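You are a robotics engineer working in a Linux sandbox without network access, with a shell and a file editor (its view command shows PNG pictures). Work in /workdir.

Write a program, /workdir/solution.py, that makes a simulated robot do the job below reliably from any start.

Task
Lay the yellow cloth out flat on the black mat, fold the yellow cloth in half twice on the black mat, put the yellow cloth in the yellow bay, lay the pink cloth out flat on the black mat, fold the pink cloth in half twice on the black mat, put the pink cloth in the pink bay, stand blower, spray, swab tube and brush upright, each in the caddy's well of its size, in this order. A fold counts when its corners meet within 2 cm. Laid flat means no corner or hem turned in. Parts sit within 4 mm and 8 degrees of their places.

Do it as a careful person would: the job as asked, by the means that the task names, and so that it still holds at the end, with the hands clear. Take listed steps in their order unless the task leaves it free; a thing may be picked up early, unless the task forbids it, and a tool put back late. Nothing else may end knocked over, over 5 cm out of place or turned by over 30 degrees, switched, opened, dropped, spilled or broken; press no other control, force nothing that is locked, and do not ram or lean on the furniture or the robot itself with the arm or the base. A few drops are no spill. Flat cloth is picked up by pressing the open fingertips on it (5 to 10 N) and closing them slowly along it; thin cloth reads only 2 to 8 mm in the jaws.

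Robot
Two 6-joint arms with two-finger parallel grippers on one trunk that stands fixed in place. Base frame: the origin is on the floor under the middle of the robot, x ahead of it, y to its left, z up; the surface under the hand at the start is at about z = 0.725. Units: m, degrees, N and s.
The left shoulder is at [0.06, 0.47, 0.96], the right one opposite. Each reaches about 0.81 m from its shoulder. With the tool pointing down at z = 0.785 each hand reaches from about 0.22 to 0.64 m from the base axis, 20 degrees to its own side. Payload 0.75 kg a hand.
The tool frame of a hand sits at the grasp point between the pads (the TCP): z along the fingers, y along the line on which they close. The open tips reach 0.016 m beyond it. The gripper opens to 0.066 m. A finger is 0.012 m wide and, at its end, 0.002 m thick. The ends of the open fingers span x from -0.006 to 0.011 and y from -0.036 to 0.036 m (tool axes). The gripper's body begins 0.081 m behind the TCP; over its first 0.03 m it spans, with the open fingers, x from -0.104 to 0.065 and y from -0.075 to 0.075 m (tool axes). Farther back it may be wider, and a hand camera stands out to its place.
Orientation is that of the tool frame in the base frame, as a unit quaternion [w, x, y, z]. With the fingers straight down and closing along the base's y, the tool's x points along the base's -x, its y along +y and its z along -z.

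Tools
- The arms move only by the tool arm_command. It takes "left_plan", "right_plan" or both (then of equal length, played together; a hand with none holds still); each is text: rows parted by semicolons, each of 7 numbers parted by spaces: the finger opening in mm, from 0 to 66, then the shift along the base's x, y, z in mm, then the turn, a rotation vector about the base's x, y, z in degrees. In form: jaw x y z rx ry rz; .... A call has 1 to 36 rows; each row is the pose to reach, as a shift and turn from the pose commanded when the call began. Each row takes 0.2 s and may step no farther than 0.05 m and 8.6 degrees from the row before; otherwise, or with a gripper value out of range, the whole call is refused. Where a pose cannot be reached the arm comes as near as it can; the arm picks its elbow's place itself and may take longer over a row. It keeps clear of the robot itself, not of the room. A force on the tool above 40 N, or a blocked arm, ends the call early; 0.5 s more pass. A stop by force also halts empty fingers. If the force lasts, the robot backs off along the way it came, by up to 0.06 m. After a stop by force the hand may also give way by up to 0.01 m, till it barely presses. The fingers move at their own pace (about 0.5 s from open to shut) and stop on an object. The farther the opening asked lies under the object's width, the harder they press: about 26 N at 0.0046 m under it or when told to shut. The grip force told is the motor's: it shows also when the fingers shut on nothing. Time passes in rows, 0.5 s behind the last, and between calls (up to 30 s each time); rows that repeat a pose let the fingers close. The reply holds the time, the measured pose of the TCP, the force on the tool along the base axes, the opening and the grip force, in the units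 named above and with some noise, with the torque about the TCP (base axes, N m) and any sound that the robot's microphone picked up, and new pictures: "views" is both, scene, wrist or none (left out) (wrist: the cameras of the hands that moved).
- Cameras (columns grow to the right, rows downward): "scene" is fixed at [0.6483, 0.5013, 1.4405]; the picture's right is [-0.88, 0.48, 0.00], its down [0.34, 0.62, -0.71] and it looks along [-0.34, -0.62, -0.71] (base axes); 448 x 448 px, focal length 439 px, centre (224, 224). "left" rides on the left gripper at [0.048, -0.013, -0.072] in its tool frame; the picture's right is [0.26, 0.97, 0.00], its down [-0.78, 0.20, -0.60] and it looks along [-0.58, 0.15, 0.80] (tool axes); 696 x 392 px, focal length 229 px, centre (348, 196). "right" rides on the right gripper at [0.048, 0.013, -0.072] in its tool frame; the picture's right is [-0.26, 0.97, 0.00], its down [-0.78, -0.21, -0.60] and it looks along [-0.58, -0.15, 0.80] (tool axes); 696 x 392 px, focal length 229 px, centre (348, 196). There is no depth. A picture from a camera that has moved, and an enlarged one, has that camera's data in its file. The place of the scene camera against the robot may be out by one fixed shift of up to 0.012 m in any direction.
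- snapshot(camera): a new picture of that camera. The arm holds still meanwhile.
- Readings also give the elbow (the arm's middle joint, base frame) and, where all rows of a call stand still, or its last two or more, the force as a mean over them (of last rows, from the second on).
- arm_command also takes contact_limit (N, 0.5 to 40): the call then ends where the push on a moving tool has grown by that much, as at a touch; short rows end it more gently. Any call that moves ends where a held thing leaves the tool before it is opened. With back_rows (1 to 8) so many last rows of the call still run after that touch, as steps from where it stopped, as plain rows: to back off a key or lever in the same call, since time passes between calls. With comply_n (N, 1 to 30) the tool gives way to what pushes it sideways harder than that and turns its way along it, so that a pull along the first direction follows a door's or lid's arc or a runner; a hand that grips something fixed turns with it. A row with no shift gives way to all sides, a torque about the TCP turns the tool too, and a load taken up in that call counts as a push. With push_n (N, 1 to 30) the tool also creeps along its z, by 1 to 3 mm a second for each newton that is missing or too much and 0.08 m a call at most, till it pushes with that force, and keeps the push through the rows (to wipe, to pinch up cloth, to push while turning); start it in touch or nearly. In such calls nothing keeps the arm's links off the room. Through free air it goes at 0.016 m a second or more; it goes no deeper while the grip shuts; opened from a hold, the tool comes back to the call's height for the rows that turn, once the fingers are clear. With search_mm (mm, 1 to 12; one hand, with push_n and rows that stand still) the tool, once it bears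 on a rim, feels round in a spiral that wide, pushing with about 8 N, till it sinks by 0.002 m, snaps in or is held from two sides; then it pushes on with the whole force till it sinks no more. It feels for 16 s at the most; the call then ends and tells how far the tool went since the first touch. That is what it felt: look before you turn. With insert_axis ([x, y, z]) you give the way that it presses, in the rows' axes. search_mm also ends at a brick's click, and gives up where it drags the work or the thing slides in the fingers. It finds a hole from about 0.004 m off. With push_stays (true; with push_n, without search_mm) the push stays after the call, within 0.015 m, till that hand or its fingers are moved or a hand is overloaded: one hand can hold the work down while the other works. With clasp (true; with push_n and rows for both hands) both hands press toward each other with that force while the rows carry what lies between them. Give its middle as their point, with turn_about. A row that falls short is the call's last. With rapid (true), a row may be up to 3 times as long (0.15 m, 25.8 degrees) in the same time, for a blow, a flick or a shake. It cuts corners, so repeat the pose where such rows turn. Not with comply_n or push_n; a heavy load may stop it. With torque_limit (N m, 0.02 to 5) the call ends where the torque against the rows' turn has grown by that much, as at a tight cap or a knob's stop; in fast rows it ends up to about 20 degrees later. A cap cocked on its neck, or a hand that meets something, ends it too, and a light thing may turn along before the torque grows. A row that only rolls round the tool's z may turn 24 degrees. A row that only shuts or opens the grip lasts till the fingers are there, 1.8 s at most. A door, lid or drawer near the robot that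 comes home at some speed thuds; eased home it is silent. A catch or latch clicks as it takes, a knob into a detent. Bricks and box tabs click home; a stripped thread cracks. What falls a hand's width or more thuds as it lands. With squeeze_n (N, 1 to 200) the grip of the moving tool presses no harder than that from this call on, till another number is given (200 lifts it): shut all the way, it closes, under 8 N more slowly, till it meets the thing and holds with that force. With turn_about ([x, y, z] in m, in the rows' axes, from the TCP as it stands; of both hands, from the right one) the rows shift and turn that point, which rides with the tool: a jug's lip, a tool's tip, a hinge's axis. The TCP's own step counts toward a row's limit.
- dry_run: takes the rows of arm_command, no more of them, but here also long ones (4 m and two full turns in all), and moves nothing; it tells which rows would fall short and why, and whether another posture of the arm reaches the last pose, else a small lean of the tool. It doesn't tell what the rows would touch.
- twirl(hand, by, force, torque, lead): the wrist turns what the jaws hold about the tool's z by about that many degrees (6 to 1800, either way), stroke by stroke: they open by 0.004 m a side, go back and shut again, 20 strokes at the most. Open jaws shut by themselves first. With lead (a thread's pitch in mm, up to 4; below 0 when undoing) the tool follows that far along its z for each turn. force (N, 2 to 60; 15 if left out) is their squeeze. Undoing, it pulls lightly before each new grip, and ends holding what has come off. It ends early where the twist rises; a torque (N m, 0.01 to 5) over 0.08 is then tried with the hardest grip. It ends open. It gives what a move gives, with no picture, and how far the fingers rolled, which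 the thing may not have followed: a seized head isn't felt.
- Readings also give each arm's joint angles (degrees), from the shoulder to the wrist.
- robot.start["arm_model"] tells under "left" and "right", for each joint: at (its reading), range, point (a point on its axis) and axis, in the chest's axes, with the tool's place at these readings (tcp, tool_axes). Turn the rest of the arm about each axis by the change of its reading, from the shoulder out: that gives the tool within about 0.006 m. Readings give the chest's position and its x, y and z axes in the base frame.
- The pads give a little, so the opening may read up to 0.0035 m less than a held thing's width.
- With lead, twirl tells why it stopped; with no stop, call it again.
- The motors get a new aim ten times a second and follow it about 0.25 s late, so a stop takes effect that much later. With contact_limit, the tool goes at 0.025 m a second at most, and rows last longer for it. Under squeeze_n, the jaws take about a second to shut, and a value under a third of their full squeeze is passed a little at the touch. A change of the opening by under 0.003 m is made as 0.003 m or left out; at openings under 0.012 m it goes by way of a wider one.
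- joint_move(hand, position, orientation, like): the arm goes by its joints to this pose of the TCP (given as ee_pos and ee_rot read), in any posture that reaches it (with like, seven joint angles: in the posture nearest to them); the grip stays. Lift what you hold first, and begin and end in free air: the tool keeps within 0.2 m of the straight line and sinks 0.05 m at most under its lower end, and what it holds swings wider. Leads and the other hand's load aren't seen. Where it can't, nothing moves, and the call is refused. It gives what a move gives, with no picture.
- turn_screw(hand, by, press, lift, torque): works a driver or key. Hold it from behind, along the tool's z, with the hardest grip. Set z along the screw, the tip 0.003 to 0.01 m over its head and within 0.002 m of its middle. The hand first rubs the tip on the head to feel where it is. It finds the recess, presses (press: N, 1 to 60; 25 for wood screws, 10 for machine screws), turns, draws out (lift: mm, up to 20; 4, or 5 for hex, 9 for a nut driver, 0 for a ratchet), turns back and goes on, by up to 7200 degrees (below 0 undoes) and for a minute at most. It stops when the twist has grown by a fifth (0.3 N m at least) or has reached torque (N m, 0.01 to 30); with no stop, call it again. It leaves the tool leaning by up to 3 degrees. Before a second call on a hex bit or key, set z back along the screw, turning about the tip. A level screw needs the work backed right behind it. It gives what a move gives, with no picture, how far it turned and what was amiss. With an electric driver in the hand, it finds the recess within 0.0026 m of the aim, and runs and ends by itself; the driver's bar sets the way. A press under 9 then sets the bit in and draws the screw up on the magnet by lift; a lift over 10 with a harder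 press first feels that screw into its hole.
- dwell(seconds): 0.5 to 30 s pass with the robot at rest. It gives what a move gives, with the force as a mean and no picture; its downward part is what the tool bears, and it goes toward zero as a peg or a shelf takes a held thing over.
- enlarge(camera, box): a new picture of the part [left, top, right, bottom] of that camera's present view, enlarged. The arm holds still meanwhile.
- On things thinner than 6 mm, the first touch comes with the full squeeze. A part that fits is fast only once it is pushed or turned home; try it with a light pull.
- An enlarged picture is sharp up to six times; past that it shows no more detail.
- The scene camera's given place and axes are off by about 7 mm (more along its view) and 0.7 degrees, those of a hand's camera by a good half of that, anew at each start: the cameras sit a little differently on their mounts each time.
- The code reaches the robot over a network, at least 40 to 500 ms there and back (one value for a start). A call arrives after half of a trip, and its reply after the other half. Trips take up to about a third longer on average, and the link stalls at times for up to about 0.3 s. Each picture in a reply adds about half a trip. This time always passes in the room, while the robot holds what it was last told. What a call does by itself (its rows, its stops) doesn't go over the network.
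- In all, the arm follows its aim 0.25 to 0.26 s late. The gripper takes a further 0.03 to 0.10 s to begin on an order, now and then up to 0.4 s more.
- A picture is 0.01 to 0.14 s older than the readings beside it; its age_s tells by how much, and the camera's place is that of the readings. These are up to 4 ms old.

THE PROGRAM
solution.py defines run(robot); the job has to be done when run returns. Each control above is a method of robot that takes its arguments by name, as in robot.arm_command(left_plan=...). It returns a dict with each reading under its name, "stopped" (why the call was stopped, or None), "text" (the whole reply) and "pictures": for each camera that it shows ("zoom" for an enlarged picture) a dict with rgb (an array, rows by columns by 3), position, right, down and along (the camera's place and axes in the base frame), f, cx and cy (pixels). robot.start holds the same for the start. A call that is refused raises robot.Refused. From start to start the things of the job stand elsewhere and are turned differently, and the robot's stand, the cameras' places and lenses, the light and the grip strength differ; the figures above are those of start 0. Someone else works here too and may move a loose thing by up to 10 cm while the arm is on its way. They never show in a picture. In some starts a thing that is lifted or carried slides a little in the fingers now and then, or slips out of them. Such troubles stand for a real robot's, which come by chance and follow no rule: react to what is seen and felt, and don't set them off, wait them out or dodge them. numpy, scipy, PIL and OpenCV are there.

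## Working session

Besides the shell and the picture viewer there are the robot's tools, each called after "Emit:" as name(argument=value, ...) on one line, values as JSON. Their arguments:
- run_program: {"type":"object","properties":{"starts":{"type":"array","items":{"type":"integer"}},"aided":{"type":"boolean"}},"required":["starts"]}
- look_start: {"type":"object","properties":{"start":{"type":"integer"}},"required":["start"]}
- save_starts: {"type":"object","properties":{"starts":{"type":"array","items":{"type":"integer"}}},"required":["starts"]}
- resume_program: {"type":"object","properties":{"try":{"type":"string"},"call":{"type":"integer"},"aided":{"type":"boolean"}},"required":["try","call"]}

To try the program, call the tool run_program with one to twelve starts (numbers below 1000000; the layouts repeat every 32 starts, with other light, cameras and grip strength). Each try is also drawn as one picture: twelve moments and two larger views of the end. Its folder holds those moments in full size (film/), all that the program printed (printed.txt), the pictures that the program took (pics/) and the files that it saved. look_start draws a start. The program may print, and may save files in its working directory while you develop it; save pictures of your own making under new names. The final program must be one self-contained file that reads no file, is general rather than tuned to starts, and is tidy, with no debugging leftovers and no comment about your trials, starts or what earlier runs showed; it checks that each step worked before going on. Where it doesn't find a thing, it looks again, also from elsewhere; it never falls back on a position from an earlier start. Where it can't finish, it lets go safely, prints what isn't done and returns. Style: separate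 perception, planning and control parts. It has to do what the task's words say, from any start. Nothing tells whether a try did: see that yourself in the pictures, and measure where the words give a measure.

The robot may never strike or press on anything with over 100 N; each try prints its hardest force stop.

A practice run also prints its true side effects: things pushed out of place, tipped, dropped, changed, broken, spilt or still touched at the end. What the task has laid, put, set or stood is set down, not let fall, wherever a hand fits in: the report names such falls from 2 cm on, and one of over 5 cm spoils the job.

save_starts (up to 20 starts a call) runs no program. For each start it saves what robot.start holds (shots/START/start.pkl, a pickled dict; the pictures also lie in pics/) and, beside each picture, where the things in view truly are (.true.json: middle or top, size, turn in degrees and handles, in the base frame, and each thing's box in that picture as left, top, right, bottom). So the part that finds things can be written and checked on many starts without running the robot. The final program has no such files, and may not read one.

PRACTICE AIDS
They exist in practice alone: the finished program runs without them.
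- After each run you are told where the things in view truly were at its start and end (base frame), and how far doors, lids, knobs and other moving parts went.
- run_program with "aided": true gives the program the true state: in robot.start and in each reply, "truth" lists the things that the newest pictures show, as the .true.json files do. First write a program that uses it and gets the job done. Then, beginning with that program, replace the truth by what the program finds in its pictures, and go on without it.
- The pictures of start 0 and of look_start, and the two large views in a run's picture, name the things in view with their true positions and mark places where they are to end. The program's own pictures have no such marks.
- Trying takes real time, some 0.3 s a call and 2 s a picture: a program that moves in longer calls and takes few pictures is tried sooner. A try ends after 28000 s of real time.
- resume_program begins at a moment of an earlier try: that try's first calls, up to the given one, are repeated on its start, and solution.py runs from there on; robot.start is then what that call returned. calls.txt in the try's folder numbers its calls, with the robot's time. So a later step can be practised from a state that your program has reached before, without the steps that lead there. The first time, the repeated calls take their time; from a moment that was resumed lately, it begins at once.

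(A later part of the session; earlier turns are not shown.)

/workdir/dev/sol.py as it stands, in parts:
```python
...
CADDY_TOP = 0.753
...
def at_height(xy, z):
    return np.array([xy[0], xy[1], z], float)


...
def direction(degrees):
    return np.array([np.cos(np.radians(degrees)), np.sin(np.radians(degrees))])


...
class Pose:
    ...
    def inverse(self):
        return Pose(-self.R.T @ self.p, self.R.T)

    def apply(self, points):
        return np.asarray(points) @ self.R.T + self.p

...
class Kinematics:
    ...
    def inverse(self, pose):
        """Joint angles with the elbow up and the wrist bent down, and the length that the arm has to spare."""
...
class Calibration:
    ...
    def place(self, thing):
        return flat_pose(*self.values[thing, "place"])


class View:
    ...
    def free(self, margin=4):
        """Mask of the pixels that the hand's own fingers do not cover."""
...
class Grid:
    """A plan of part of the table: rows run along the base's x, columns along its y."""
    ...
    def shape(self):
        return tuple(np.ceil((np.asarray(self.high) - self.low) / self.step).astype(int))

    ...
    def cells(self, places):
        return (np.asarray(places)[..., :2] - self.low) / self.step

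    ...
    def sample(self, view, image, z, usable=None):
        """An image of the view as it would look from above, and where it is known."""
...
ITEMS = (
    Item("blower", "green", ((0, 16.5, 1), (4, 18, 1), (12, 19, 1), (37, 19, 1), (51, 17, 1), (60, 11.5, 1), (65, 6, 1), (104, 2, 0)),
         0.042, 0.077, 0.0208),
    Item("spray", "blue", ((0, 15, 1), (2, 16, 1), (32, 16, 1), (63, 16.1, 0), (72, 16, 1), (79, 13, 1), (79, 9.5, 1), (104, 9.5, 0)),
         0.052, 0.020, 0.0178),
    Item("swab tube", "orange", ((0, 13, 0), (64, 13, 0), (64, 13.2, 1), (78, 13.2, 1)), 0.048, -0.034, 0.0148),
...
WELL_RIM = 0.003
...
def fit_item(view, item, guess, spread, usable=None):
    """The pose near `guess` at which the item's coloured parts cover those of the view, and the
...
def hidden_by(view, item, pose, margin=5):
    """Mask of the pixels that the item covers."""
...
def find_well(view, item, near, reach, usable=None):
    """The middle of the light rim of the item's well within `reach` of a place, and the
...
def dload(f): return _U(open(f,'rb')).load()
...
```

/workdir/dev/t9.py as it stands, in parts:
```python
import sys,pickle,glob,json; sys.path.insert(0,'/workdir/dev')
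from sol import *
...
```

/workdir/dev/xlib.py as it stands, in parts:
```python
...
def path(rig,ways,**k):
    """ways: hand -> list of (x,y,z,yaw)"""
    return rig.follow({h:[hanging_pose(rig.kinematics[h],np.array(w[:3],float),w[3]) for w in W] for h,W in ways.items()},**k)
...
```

Emit:
run_program(starts=[1,2,13,24,16,31], aided=true)

```text
start 1: the program ran to its end; ended at 91 s after 67 calls; force stops 0; side effects: kit blower is still touched; picture: runs/046_start1/film.png
truly, at the start (base frame, m): yellow cloth middle [0.483, 0.14, 0.74], its own corners [[0.381, 0.099, 0.726], [0.451, 0.147, 0.726], [0.557, 0.076, 0.727], [0.478, 0.23, 0.727]], 29% lying open; black mat top [0.45, -0.1, 0.727], turned -90.0 degrees; yellow bay top [0.396, -0.37, 0.729], turned -90.0 degrees; pink cloth middle [0.42, 0.264, 0.741], its own corners [[0.429, 0.337, 0.726], [0.504, 0.282, 0.726], [0.403, 0.32, 0.729], [0.329, 0.294, 0.726]], 27% lying open; pink bay top [0.564, -0.37, 0.729], turned -90.0 degrees; air blower middle [0.328, -0.587, 0.777], turned 1.0 degrees; screen spray middle [0.409, -0.572, 0.777], turned 152.0 degrees; swab tube middle [0.717, -0.471, 0.764], turned -161.0 degrees; dusting brush middle [0.51, -0.543, 0.769], turned -119.0 degrees; cleaning caddy middle [0.48, -0.395, 0.739], turned -90.0 degrees
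truly, at the end (base frame, m): yellow cloth middle [0.483, 0.14, 0.74], its own corners [[0.381, 0.099, 0.726], [0.451, 0.147, 0.726], [0.557, 0.076, 0.727], [0.478, 0.23, 0.727]], 29% lying open; black mat top [0.45, -0.1, 0.727], turned -90.0 degrees; pink cloth middle [0.42, 0.264, 0.741], its own corners [[0.429, 0.337, 0.726], [0.504, 0.282, 0.726], [0.403, 0.32, 0.729], [0.329, 0.294, 0.726]], 27% lying open; pink bay top [0.564, -0.37, 0.729], turned -90.0 degrees; air blower middle [0.555, -0.48, 0.81], turned 9.0 degrees; screen spray middle [0.409, -0.572, 0.777], turned 152.0 degrees; swab tube middle [0.717, -0.471, 0.764], turned -161.0 degrees; dusting brush middle [0.51, -0.543, 0.769], turned -119.0 degrees; cleaning caddy middle [0.48, -0.395, 0.739], turned -90.0 degrees; array drive middle [0.365, 0.501, 0.783], turned -90.0 degrees; array drive middle [0.365, 0.473, 0.783], turned -90.0 degrees; array drive middle [0.365, 0.529, 0.783], turned -90.0 degrees; array drive middle [0.365, 0.557, 0.783], turned -90.0 degrees; drive rack middle [0.365, 0.515, 0.74], turned -90.0 degrees; memory module middle [0.484, 0.459, 0.748], turned -90.0 degrees; memory module middle [0.484, 0.541, 0.748], turned -90.0 degrees

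start 2: the program ran to its end; ended at 92 s after 69 calls; force stops 0; side effects: kit blower is still touched; picture: runs/046_start2/film.png
truly, at the start (base frame, m): yellow cloth middle [0.483, 0.14, 0.74], its own corners [[0.381, 0.099, 0.726], [0.451, 0.147, 0.726], [0.557, 0.076, 0.727], [0.478, 0.23, 0.727]], 29% lying open; black mat top [0.45, -0.1, 0.727], turned -90.0 degrees; yellow bay top [0.396, -0.37, 0.729], turned -90.0 degrees; pink cloth middle [0.42, 0.263, 0.741], its own corners [[0.429, 0.337, 0.726], [0.504, 0.282, 0.726], [0.403, 0.32, 0.729], [0.329, 0.294, 0.726]], 27% lying open; pink bay top [0.564, -0.37, 0.729], turned -90.0 degrees; air blower middle [0.284, -0.579, 0.777], turned 137.0 degrees; screen spray middle [0.378, -0.569, 0.777], turned 165.0 degrees; swab tube middle [0.73, -0.476, 0.764], turned 42.0 degrees; dusting brush middle [0.447, -0.547, 0.769], turned -101.0 degrees; cleaning caddy middle [0.48, -0.396, 0.739], turned -90.0 degrees
truly, at the end (base frame, m): yellow cloth middle [0.483, 0.14, 0.74], its own corners [[0.381, 0.099, 0.726], [0.451, 0.147, 0.726], [0.557, 0.076, 0.727], [0.478, 0.23, 0.727]], 29% lying open; black mat top [0.45, -0.1, 0.727], turned -90.0 degrees; yellow bay top [0.396, -0.37, 0.729], turned -90.0 degrees; pink cloth middle [0.42, 0.263, 0.741], its own corners [[0.429, 0.337, 0.726], [0.504, 0.282, 0.726], [0.403, 0.32, 0.729], [0.329, 0.294, 0.726]], 27% lying open; pink bay top [0.564, -0.37, 0.729], turned -90.0 degrees; air blower middle [0.555, -0.48, 0.81], turned 160.0 degrees; screen spray middle [0.378, -0.569, 0.777], turned 165.0 degrees; swab tube middle [0.73, -0.476, 0.764], turned 42.0 degrees; dusting brush middle [0.447, -0.547, 0.769],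 turned -101.0 degrees; cleaning caddy middle [0.48, -0.396, 0.739], turned -90.0 degrees

start 13: the program ran to its end; ended at 83 s after 61 calls; force stops 0; side effects: kit blower is still touched; picture: runs/046_start13/film.png
truly, at the start (base frame, m): yellow cloth middle [0.433, 0.14, 0.74], its own corners [[0.331, 0.099, 0.726], [0.401, 0.147, 0.726], [0.507, 0.076, 0.727], [0.428, 0.23, 0.727]], 29% lying open; black mat top [0.4, -0.1, 0.727], turned -90.0 degrees; yellow bay top [0.346, -0.37, 0.729], turned -90.0 degrees; pink cloth middle [0.37, 0.263, 0.741], its own corners [[0.379, 0.337, 0.726], [0.454, 0.282, 0.726], [0.353, 0.32, 0.729], [0.279, 0.294, 0.726]], 27% lying open; pink bay top [0.514, -0.37, 0.729], turned -90.0 degrees; air blower middle [0.326, -0.569, 0.777], turned 165.0 degrees; screen spray middle [0.449, -0.595, 0.777], turned -116.0 degrees; swab tube middle [0.551, -0.581, 0.764], turned -5.0 degrees; dusting brush middle [0.481, -0.538, 0.769], turned -103.0 degrees; cleaning caddy middle [0.43, -0.396, 0.739], turned -90.0 degrees
truly, at the end (base frame, m): yellow cloth middle [0.433, 0.14, 0.74], its own corners [[0.331, 0.099, 0.726], [0.401, 0.147, 0.726], [0.507, 0.076, 0.727], [0.428, 0.23, 0.727]], 29% lying open; black mat top [0.4, -0.1, 0.727], turned -90.0 degrees; yellow bay top [0.346, -0.37, 0.729], turned -90.0 degrees; pink cloth middle [0.37, 0.263, 0.741], its own corners [[0.379, 0.337, 0.726], [0.454, 0.282, 0.726], [0.353, 0.32, 0.729], [0.279, 0.294, 0.726]], 27% lying open; pink bay top [0.514, -0.37, 0.729], turned -90.0 degrees; air blower middle [0.505, -0.481, 0.814], turned -177.0 degrees; screen spray middle [0.449, -0.595, 0.777], turned -116.0 degrees; swab tube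 middle [0.551, -0.581, 0.764], turned -5.0 degrees; dusting brush middle [0.481, -0.538, 0.769], turned -103.0 degrees; cleaning caddy middle [0.43, -0.396, 0.739], turned -90.0 degrees; array drive middle [0.315, 0.473, 0.783], turned -90.0 degrees; drive rack middle [0.315, 0.515, 0.74], turned -90.0 degrees

start 24: the program ran to its end; ended at 106 s after 82 calls; force stops 0; side effects: kit blower is still touched; picture: runs/046_start24/film.png
truly, at the start (base frame, m): yellow cloth middle [0.483, 0.14, 0.74], its own corners [[0.381, 0.099, 0.726], [0.451, 0.147, 0.726], [0.557, 0.076, 0.727], [0.478, 0.23, 0.727]], 29% lying open; black mat top [0.45, -0.1, 0.727], turned -90.0 degrees; yellow bay top [0.396, -0.37, 0.729], turned -90.0 degrees; pink cloth middle [0.42, 0.263, 0.741], its own corners [[0.429, 0.337, 0.726], [0.504, 0.282, 0.726], [0.403, 0.32, 0.729], [0.329, 0.294, 0.726]], 27% lying open; pink bay top [0.564, -0.37, 0.729], turned -90.0 degrees; air blower middle [0.734, -0.514, 0.777], turned 102.0 degrees; screen spray middle [0.416, -0.557, 0.777], turned -119.0 degrees; swab tube middle [0.325, -0.594, 0.764], turned -63.0 degrees; dusting brush middle [0.556, -0.551, 0.769], turned -80.0 degrees; cleaning caddy middle [0.48, -0.396, 0.739], turned -90.0 degrees
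truly, at the end (base frame, m): yellow cloth middle [0.483, 0.14, 0.74], its own corners [[0.381, 0.099, 0.726], [0.451, 0.147, 0.726], [0.557, 0.076, 0.727], [0.478, 0.23, 0.727]], 29% lying open; black mat top [0.45, -0.1, 0.727], turned -90.0 degrees; yellow bay top [0.396, -0.37, 0.729], turned -90.0 degrees; pink cloth middle [0.42, 0.263, 0.741], its own corners [[0.429, 0.337, 0.726], [0.504, 0.282, 0.726], [0.403, 0.32, 0.729], [0.329, 0.294, 0.726]], 27% lying open; air blower middle [0.55, -0.477, 0.813], turned 90.0 degrees; screen spray middle [0.416, -0.557, 0.777], turned -119.0 degrees; swab tube middle [0.325, -0.594, 0.764], turned -63.0 degrees; dusting brush middle [0.556, -0.551, 0.769], turned -80.0 degrees; cleaning caddy middle [0.48, -0.396, 0.739], turned -90.0 degrees; array drive middle [0.365, 0.501, 0.783], turned -90.0 degrees; array drive middle [0.365, 0.473, 0.783], turned -90.0 degrees; array drive middle [0.365, 0.529, 0.783], turned -90.0 degrees; array drive middle [0.365, 0.557, 0.783], turned -90.0 degrees; drive rack middle [0.365, 0.515, 0.74], turned -90.0 degrees; memory module middle [0.484, 0.459, 0.748], turned -90.0 degrees; controller card middle [0.518, 0.538, 0.76], turned -90.0 degrees

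start 16: the program ran to its end; ended at 87 s after 62 calls; force stops 0; side effects: kit blower is still touched; picture: runs/046_start16/film.png
truly, at the start (base frame, m): yellow cloth middle [0.483, 0.14, 0.74], its own corners [[0.381, 0.099, 0.726], [0.451, 0.147, 0.726], [0.557, 0.076, 0.727], [0.478, 0.23, 0.727]], 29% lying open; black mat top [0.45, -0.1, 0.727], turned -90.0 degrees; yellow bay top [0.396, -0.37, 0.729], turned -90.0 degrees; pink cloth middle [0.42, 0.263, 0.741], its own corners [[0.429, 0.337, 0.726], [0.504, 0.282, 0.726], [0.403, 0.32, 0.729], [0.329, 0.294, 0.726]], 27% lying open; pink bay top [0.564, -0.37, 0.729], turned -90.0 degrees; air blower middle [0.332, -0.515, 0.777], turned -90.0 degrees; screen spray middle [0.358, -0.579, 0.777], turned -52.0 degrees; swab tube middle [0.457, -0.572, 0.764], turned 60.0 degrees; dusting brush middle [0.508, -0.539, 0.769], turned -119.0 degrees; cleaning caddy middle [0.48, -0.396, 0.739], turned -90.0 degrees
truly, at the end (base frame, m): yellow cloth middle [0.483, 0.14, 0.74], its own corners [[0.381, 0.099, 0.726], [0.451, 0.147, 0.726], [0.557, 0.076, 0.727], [0.478, 0.23, 0.727]], 29% lying open; black mat top [0.45, -0.1, 0.727], turned -90.0 degrees; pink cloth middle [0.42, 0.263, 0.741], its own corners [[0.429, 0.337, 0.726], [0.504, 0.282, 0.726], [0.403, 0.32, 0.729], [0.329, 0.294, 0.726]], 27% lying open; pink bay top [0.564, -0.37, 0.729], turned -90.0 degrees; air blower middle [0.555, -0.482, 0.811], turned -38.0 degrees; screen spray middle [0.358, -0.579, 0.777], turned -52.0 degrees; swab tube middle [0.457, -0.572, 0.764], turned 60.0 degrees; dusting brush middle [0.508, -0.539, 0.769], turned -119.0 degrees; cleaning caddy middle [0.48, -0.396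, 0.739], turned -90.0 degrees; array drive middle [0.365, 0.501, 0.783], turned -90.0 degrees; array drive middle [0.365, 0.473, 0.783], turned -90.0 degrees; array drive middle [0.365, 0.529, 0.783], turned -90.0 degrees; array drive middle [0.365, 0.557, 0.783], turned -90.0 degrees; drive rack middle [0.365, 0.515, 0.74], turned -90.0 degrees; memory module middle [0.484, 0.459, 0.748], turned -90.0 degrees; memory module middle [0.484, 0.541, 0.748], turned -90.0 degrees

start 31: the program ran to its end; ended at 166 s after 121 calls; force stops 0; side effects: none; picture: runs/046_start31/film.png
truly, at the start (base frame, m): yellow cloth middle [0.483, 0.14, 0.74], its own corners [[0.381, 0.099, 0.726], [0.451, 0.147, 0.726], [0.557, 0.076, 0.727], [0.478, 0.23, 0.727]], 29% lying open; black mat top [0.45, -0.1, 0.727], turned -90.0 degrees; yellow bay top [0.396, -0.37, 0.729], turned -90.0 degrees; pink cloth middle [0.42, 0.263, 0.741], its own corners [[0.429, 0.337, 0.726], [0.504, 0.282, 0.726], [0.403, 0.32, 0.729], [0.329, 0.294, 0.726]], 27% lying open; pink bay top [0.564, -0.37, 0.729], turned -90.0 degrees; air blower middle [0.472, -0.577, 0.777], turned 167.0 degrees; screen spray middle [0.381, -0.57, 0.777], turned 168.0 degrees; swab tube middle [0.698, -0.529, 0.764], turned 138.0 degrees; dusting brush middle [0.583, -0.535, 0.769], turned -87.0 degrees; cleaning caddy middle [0.48, -0.396, 0.739], turned -90.0 degrees
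truly, at the end (base frame, m): yellow cloth middle [0.483, 0.14, 0.74], its own corners [[0.381, 0.099, 0.726], [0.451, 0.147, 0.726], [0.557, 0.076, 0.727], [0.478, 0.23, 0.727]], 29% lying open; black mat top [0.45, -0.1, 0.727], turned -90.0 degrees; yellow bay top [0.396, -0.37, 0.729], turned -90.0 degrees; pink cloth middle [0.42, 0.263, 0.741], its own corners [[0.429, 0.337, 0.726], [0.504, 0.282, 0.726], [0.403, 0.32, 0.729], [0.329, 0.294, 0.726]], 27% lying open; pink bay top [0.564, -0.37, 0.729], turned -90.0 degrees; air blower middle [0.472, -0.577, 0.777], turned 167.0 degrees; screen spray middle [0.381, -0.57, 0.777], turned 168.0 degrees; swab tube middle [0.698, -0.529, 0.764], turned 138.0 degrees; dusting brush middle [0.583, -0.535, 0.769], turned -87.0 degrees; array drive middle [0.365, 0.501, 0.783], turned -90.0 degrees; array drive middle [0.365, 0.473, 0.783], turned -90.0 degrees; array drive middle [0.365, 0.529, 0.783], turned -90.0 degrees; array drive middle [0.365, 0.557, 0.783], turned -90.0 degrees; drive rack middle [0.365, 0.515, 0.74], turned -90.0 degrees; memory module middle [0.484, 0.459, 0.748], turned -90.0 degrees; memory module middle [0.484, 0.541, 0.748], turned -90.0 degrees
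```

```bash
cd /workdir && for s in 1 24 31; do tail -n +5 runs/046_start$s/dbg.txt | cut -c1-230 | head -14; done; python3 - <<'E'
import cv2,glob,numpy as np
fs=[sorted(glob.glob(f'runs/046_start{s}/d/*_{n}.png'))[0] for s,n in ((1,'hover'),(1,'round'),(1,'over'),(24,'over'),(31,'hover'),(24,'round'))]
ims=[cv2.resize(cv2.imread(f),None,fx=0.8,fy=0.8,interpolation=cv2.INTER_AREA) for f in fs]
cv2.imwrite('view/a.png',np.vstack([np.hstack(ims[i:i+2]) for i in (0,2,4)]))
E
```

```text
[47 66s] survey {'blower': (0.79, [-1, 2]), 'spray': (0.59, [-1, 1]), 'swab tube': (0.55, [-1, 1])} {'blower': (0.76, [0.0, -1.0])}
[47 66s] holds blower [(-9, 0, 62), (-2, 0, 48)]
[49 69s] hover {'blower': (0.92, [-2, 4]), 'spray': (0.87, [0, 3]), 'swab tube': (0.0, None), 'brush': (0.0, None)}
[56 77s] round 0.95 [0.1, -0.9, -0.5] [-2, 4]
[58 81s] shut {'right': ([321, -587, 750], [-0.1, 0.4, 1.7], 29.9)}
[60 86s] carried None at 0.767 {'right': ([552, -489, 783], [-3.3, -0.2, -0.1], 29.9)}
[61 86s] over fit 0.93 clear 0.24 slid [2.3, 0.5, 1.0] tilt [-0.2  0.7] well [-1.0, 1.0] off [2.3, -4.7, 4.6] ('true', [3.0, -6.0], 'foot', 758.0, 'tilt', 1)
[67 91s] over fit 0.94 clear 0.07 slid [0.2, 0.4, -1.0] tilt [ 0.8 -0.3] well [-5.0, 7.4] off [2.4, -6.4, 3.1] ('true', [-2.0, -1.0], 'foot', 758.0, 'tilt', 1)
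[67 91s] UNFINISHED align
[67 91s] real time 153 cpu 12
[47 69s] survey {'blower': (0.67, [1, -1]), 'spray': (0.58, [-3, -1]), 'swab tube': (0.79, [1, 2])} {'blower': (0.68, [0.0, -1.0])}
[47 69s] holds blower [(-4, 30, 62), (-16, 30, 48)]
[49 72s] hover {'blower': (0.94, [-2, 1]), 'spray': (0.0, None), 'swab tube': (0.0, None), 'brush': (0.0, None)}
[57 80s] round 0.96 [3.2, 0.6, 3.4] [0, 0]
[59 82s] round 0.96 [-0.2, 0.2, 0.4] [0, 0]
[61 85s] shut {'right': ([745, -513, 756], [-3.7, -0.1, 1.7], 29.7)}
[63 89s] carried None at 0.769 {'right': ([566, -485, 802], [2.5, -0.4, -2.0], 29.7)}
[64 89s] over fit 0.91 clear 0.29 slid [0.2, -0.1, -4.2] tilt [0.9 0. ] well [0.6, 0.6] off [-0.2, -2.5, 15.5] ('true', [-2.0, -2.0], 'foot', 770.0, 'tilt', 0)
[70 95s] over fit 0.92 clear 0.18 slid [0.2, 0.1, -0.9] tilt [ 1.6 -0.3] well [-0.6, 0.2] off [1.5, 0.2, 3.8] ('true', [-2.0, 1.0], 'foot', 759.0, 'tilt', 1)
[76 100s] over fit 0.92 clear 0.23 slid [0.1, -0.2, -0.5] tilt [1.3 0.3] well [0.2, 0.2] off [0.3, -2.0, 5.3] ('true', [-5.0, 0.0], 'foot', 761.0, 'tilt', 2)
[82 106s] over fit 0.93 clear 0.14 slid [-0.2, -0.5, -0.2] tilt [ 1.1 -0.4] well [-0.2, 0.2] off [-0.9, 1.1, 4.4] ('true', [-7.0, 3.0], 'foot', 760.0, 'tilt', 3)
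[82 106s] UNFINISHED align
[82 106s] real time 168 cpu 12
[61 87s] survey {'blower': (0.38, [11, -515]), 'brush': (0.35, [17, -526]), 'swab tube': (0.48, [14, -523])} {}
[81 113s] survey {'blower': (0.36, [11, -515]), 'brush': (0.34, [17, -525]), 'swab tube': (0.49, [14, -524])} {}
[101 140s] survey {'blower': (0.38, [11, -514]), 'brush': (0.34, [17, -526]), 'swab tube': (0.49, [14, -524])} {}
[121 166s] survey {'blower': (0.39, [11, -514]), 'brush': (0.34, [16, -525]), 'swab tube': (0.49, [14, -523])} {}
[121 166s] UNFINISHED the blower could not be stood in its well
[121 166s] real time 251 cpu 28Traceback (most recent call last):
  File "<stdin>", line 2, in <module>
IndexError: list index out of range
```

View /workdir/view/a.png

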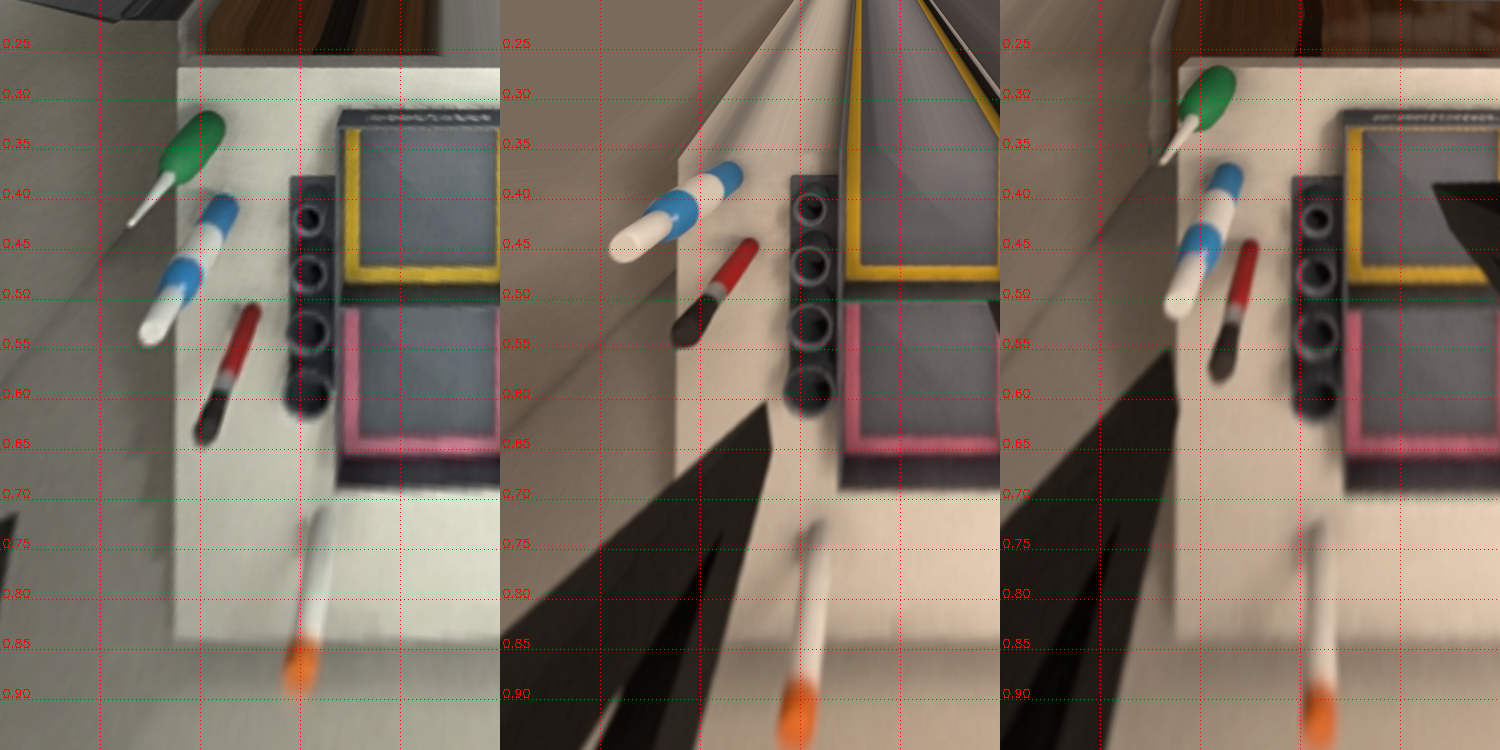

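```bash
cd /workdir && head -5 runs/046_start31/dbg.txt | cut -c1-330; cat > dev/pk.py <<'E'
"""pk.py scale cols RUN:name:index ... : pick debug pictures"""
import cv2,glob,numpy as np,sys
s=float(sys.argv[1]); cols=int(sys.argv[2]); ims=[]
for a in sys.argv[3:]:
    r,n,k=(a.split(':')+[''])[:3]; fs=sorted(glob.glob(f'/workdir/runs/{r}/d/*{n}*.png')) if not n.startswith('pics') else sorted(glob.glob(f'/workdir/runs/{r}/{n}*.png'))
    for f in (fs if k=='' else [fs[int(i)] for i in k.split(',') if -len(fs)<=int(i)<len(fs)]):
        im=cv2.resize(cv2.imread(f),None,fx=s,fy=s,interpolation=cv2.INTER_AREA); cv2.putText(im,f.split('start')[1].replace('/d/',' ')[:-4],(2,12),0,0.45,(0,255,255),1); ims.append(im)
H,W=max(i.shape[0] for i in ims),max(i.shape[1] for i in ims); ims=[np.pad(i,((0,H-i.shape[0]),(0,W-i.shape[1]),(0,0))) for i in ims]
while len(ims)%cols: ims.append(ims[0]*0)
cv2.imwrite('/workdir/view/a.png',np.vstack([np.hstack(ims[i:i+cols]) for i in range(0,len(ims),cols)]))
E
python3 dev/pk.py 0.8 2 046_start1:hover:0 046_start1:round:0 046_start1:over:0,1 046_start24:over:2 '046_start31:pics/*right:1'
```

```text
[3 4s] mat 0.15000002086162567 [ 0.445 -0.09   0.   ]
[3 4s] caddy 0.15960954129695892 [ 0.45    0.21   -0.4363]
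[41 53s] left 635 [array([-0.4, -0.3, -0. ,  2.6, -1.6, -3.8]), array([ 3.2,  0.9, -7.6,  1.3,  6.2,  7.5]), array([ 0. ,  0.2, -1. ]), array([ 453.3, -104.5,   -6.9]), array([462.8, 136.9,  32.2])]
[41 53s] right 649 [array([ 0. , -0.1,  0.3, -1.9, -0.3,  1.3]), array([-0.9,  2. , -4.4, -2. , -0.7,  0.7]), array([-0.1, -0.3,  0.3]), array([ 453.3, -104.5,   -6.9]), array([462.8, 136.9,  32.2])]
[61 87s] survey {'blower': (0.38, [11, -515]), 'brush': (0.35, [17, -526]), 'swab tube': (0.48, [14, -523])} {}
```

View /workdir/view/a.png

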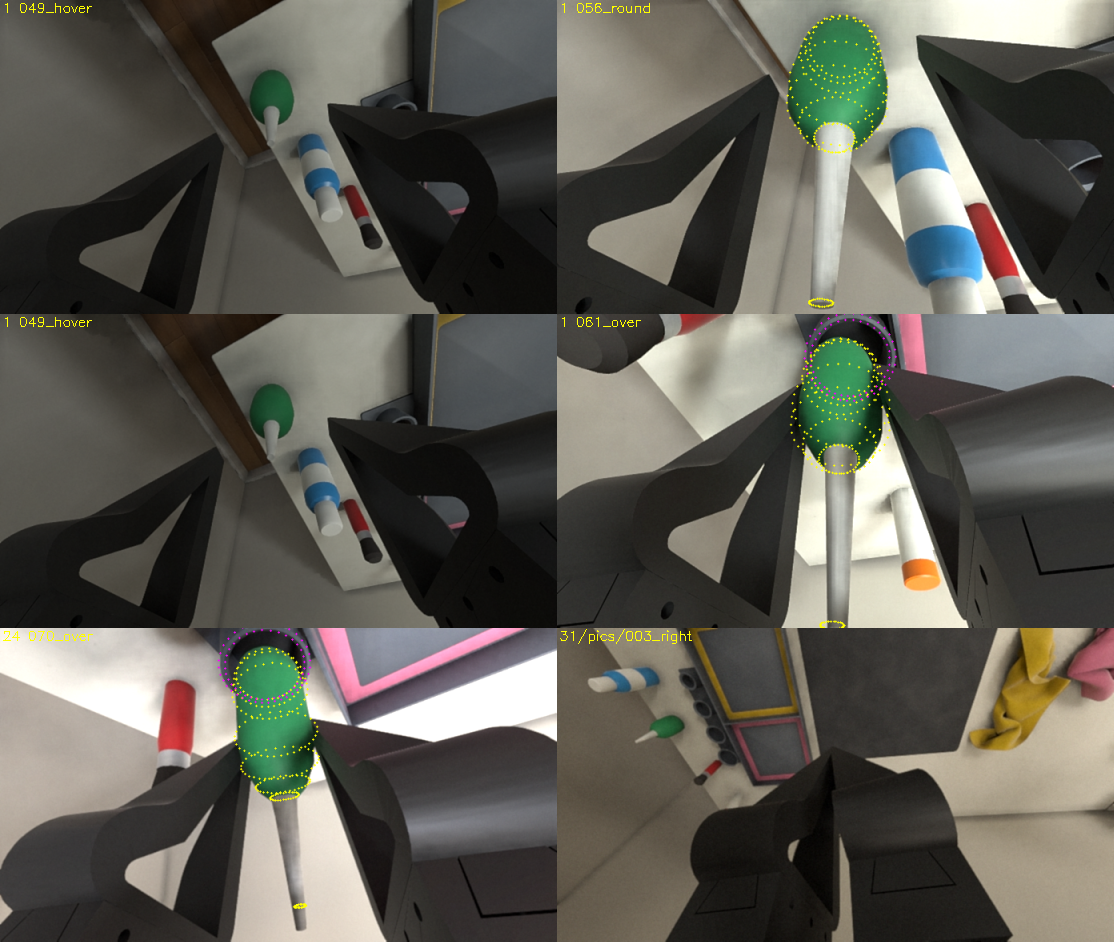

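```bash
cd /workdir && python3 - <<'E'
import pickle,numpy as np
np.set_printoptions(precision=2,suppress=True,linewidth=200)
for run,a,b in (('046_start24',63,82),('046_start1',60,67)):
  L=pickle.load(open(f'runs/{run}/log.pkl','rb')); prev=None
  for n,name,k,rep,t in L:
    if a<=n<=b and 'right_plan' in k:
        row=np.array(k['right_plan'].split(';')[-1].split(),float); p=np.array(rep['right_ee_pos'])*1000; q=np.array(rep['right_joint angles'])[[0,1,3,4,5,6]]
        if prev: print(n,'cmd',row[1:],'moved',p-prev[0],'dq',q-prev[1])
        prev=(p,q)
    elif a<=n<=b and 'right_ee_pos' in rep: print(n,name,'drift',np.array(rep['right_ee_pos'])*1000-prev[0])
  print(q)
E
```

```text
65 cmd [ -3.73   0.82 -15.66  -0.26   0.19   0.04] moved [ 0.1  1.2 -3. ] dq [ 0.3  0.2  1.1 -6.  -2.   6.5]
66 cmd [-0.55  0.91 -4.56  0.15  0.35  0.15] moved [-1.1  0.8 -5.4] dq [ 0.   0.6  0.   0.  -0.3  0.1]
67 cmd [ 0.47  0.45 -1.04  0.06  0.1   0.13] moved [-1.2  1.  -2.5] dq [0.2 0.3 0.  0.  0.1 0. ]
68 cmd [ 4.45 -0.26  2.94  0.14 -0.67 -0.01] moved [3.6 0.8 1. ] dq [ 0.   0.2 -0.6  0.8  0.1 -1. ]
69 cmd [-3.65 -1.53  1.69  0.1  -0.03 -0.23] moved [-1.5 -0.6 -1. ] dq [ 0.   0.   0.2 -1.  -0.1  1. ]
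71 cmd [-0.9   1.92  5.82 -0.42 -2.1   0.23] moved [-1.9 -0.6  1.8] dq [ 0.  -0.7  1.7 -6.8 -2.   6.9]
72 cmd [-0.75  0.55 -0.48 -0.04  0.07  0.  ] moved [0.2 0.1 0.2] dq [ 0.   0.   0.1 -0.3 -0.1  0.4]
73 cmd [-0.89  0.49 -0.6  -0.04  0.09  0.01] moved [-1.9  1.  -1.5] dq [ 0.1  0.   0.4 -1.2 -0.2  1.2]
74 cmd [ 1.18 -0.14  1.03 -0.04 -0.12 -0.01] moved [-0.7  0.3 -0.2] dq [ 0.1  0.   0.   1.2  0.1 -0.9]
75 cmd [ 3.16 -0.58  1.58 -0.2  -0.39 -0.01] moved [ 1.5 -1.7  1.4] dq [ 0.  -0.1 -0.3 -1.1  0.5  0.5]
77 cmd [-4.72  1.04 -1.7  -0.09 -0.72  0.15] moved [-1.   0.3  0.6] dq [ 0.  -0.3  1.1 -6.6 -1.3  6.7]
78 cmd [-1.1   0.96 -2.94  0.17  0.28 -0.02] moved [-0.8  2.  -0.5] dq [ 0.2  0.   0.3 -0.8 -0.1  1.2]
79 cmd [-0.66 -0.49 -2.87  0.07  0.32  0.06] moved [0.3 0.2 0.3] dq [ 0.1  0.   0.  -0.6 -0.2  0.7]
80 cmd [-1.1  -0.75 -3.33  0.03  0.53  0.03] moved [-0.8  1.2 -1. ] dq [ 0.   0.   0.   1.9  0.  -1.8]
81 cmd [ 1.31 -2.39 -0.2  -0.06 -0.07 -0.11] moved [-0.1 -0.1 -0.2] dq [-0.1  0.   0.   0.7 -0.1 -0.9]
[  2.9  26.9 112.5 -49.9  12.1  65.9]
62 cmd [-3.21 -0.39 -9.77  0.34  1.07  0.28] moved [-1.6  0.9 -7.3] dq [ 0.   0.8  0.   0.3 -0.1  0. ]
63 cmd [ 2.61  2.46 14.72  0.14 -1.44  0.21] moved [0.1 1.6 3.7] dq [ 0.  -0.4 -0.1  0.4  0.3 -0.3]
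64 cmd [-1.48  1.08  1.57 -0.01  0.01 -0.  ] moved [ 0.6 -0.2  2.9] dq [ 0.  -0.4  0.2  0.   0.   0. ]
65 cmd [-2.64  1.22 -0.73 -0.01  0.27 -0.  ] moved [-4.8  2.2 -1.6] dq [ 0.3 -0.5  1.4  0.  -0.7  0. ]
66 cmd [ 3.17 -0.32 -3.99 -0.01  0.26 -0.17] moved [0.9 0.4 1.8] dq [ 0.  -0.1 -0.4  0.   0.4  0.1]
[-2.4 39.1 82.1  3.1 58.4 -2.4]
```

```bash
cd /workdir && cat > dev/t7.py <<'E'
import sys,pickle,glob; sys.path.insert(0,'/workdir/dev')
from sol import *
ims=[]
for f in sorted(sum((glob.glob('runs/%s*/d/*_over.pkl'%a) for a in sys.argv[1:]),[]))[:24]:
    v,guess,well,T=dload(f)[:4]; it=min(ITEMS,key=lambda i:abs(v.calibration.place('caddy').inverse().apply(at_height(well,0))[0]-i.well_x))
    pose,fit=fit_item(v,it,guess,[0.002,0.002,0.005,0.03,0.03,0]); use=v.free()&~hidden_by(v,it,pose)
    w,c=find_well(v,it,well,0.015,use)
    g=Grid(well-0.04,well+0.04,0.00033); im,k=g.sample(v,v.rgb,CADDY_TOP,use); im=np.clip(255*(im/200.)**0.6,0,255).astype(np.uint8); im[~k]//=2
    for r in (it.bore,it.bore+WELL_RIM):
        for a in range(0,360,15): cv2.circle(im,tuple(int(round(x)) for x in g.cells(w+r*direction(a))[::-1]),1,(255,0,255),-1)
    cv2.putText(im,'%s %.2f'%(f.split('start')[1][:-9].replace('/d/',' '),c),(2,12),0,0.45,(0,255,255),1); ims.append(im[:240,:240])
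while len(ims)%6: ims.append(ims[0]*0)
cv2.imwrite('view/a.png',np.vstack([np.hstack(ims[i:i+6]) for i in range(0,len(ims),6)])[...,::-1])
E
python3 dev/t7.py 046
```

```text
(no output)
```

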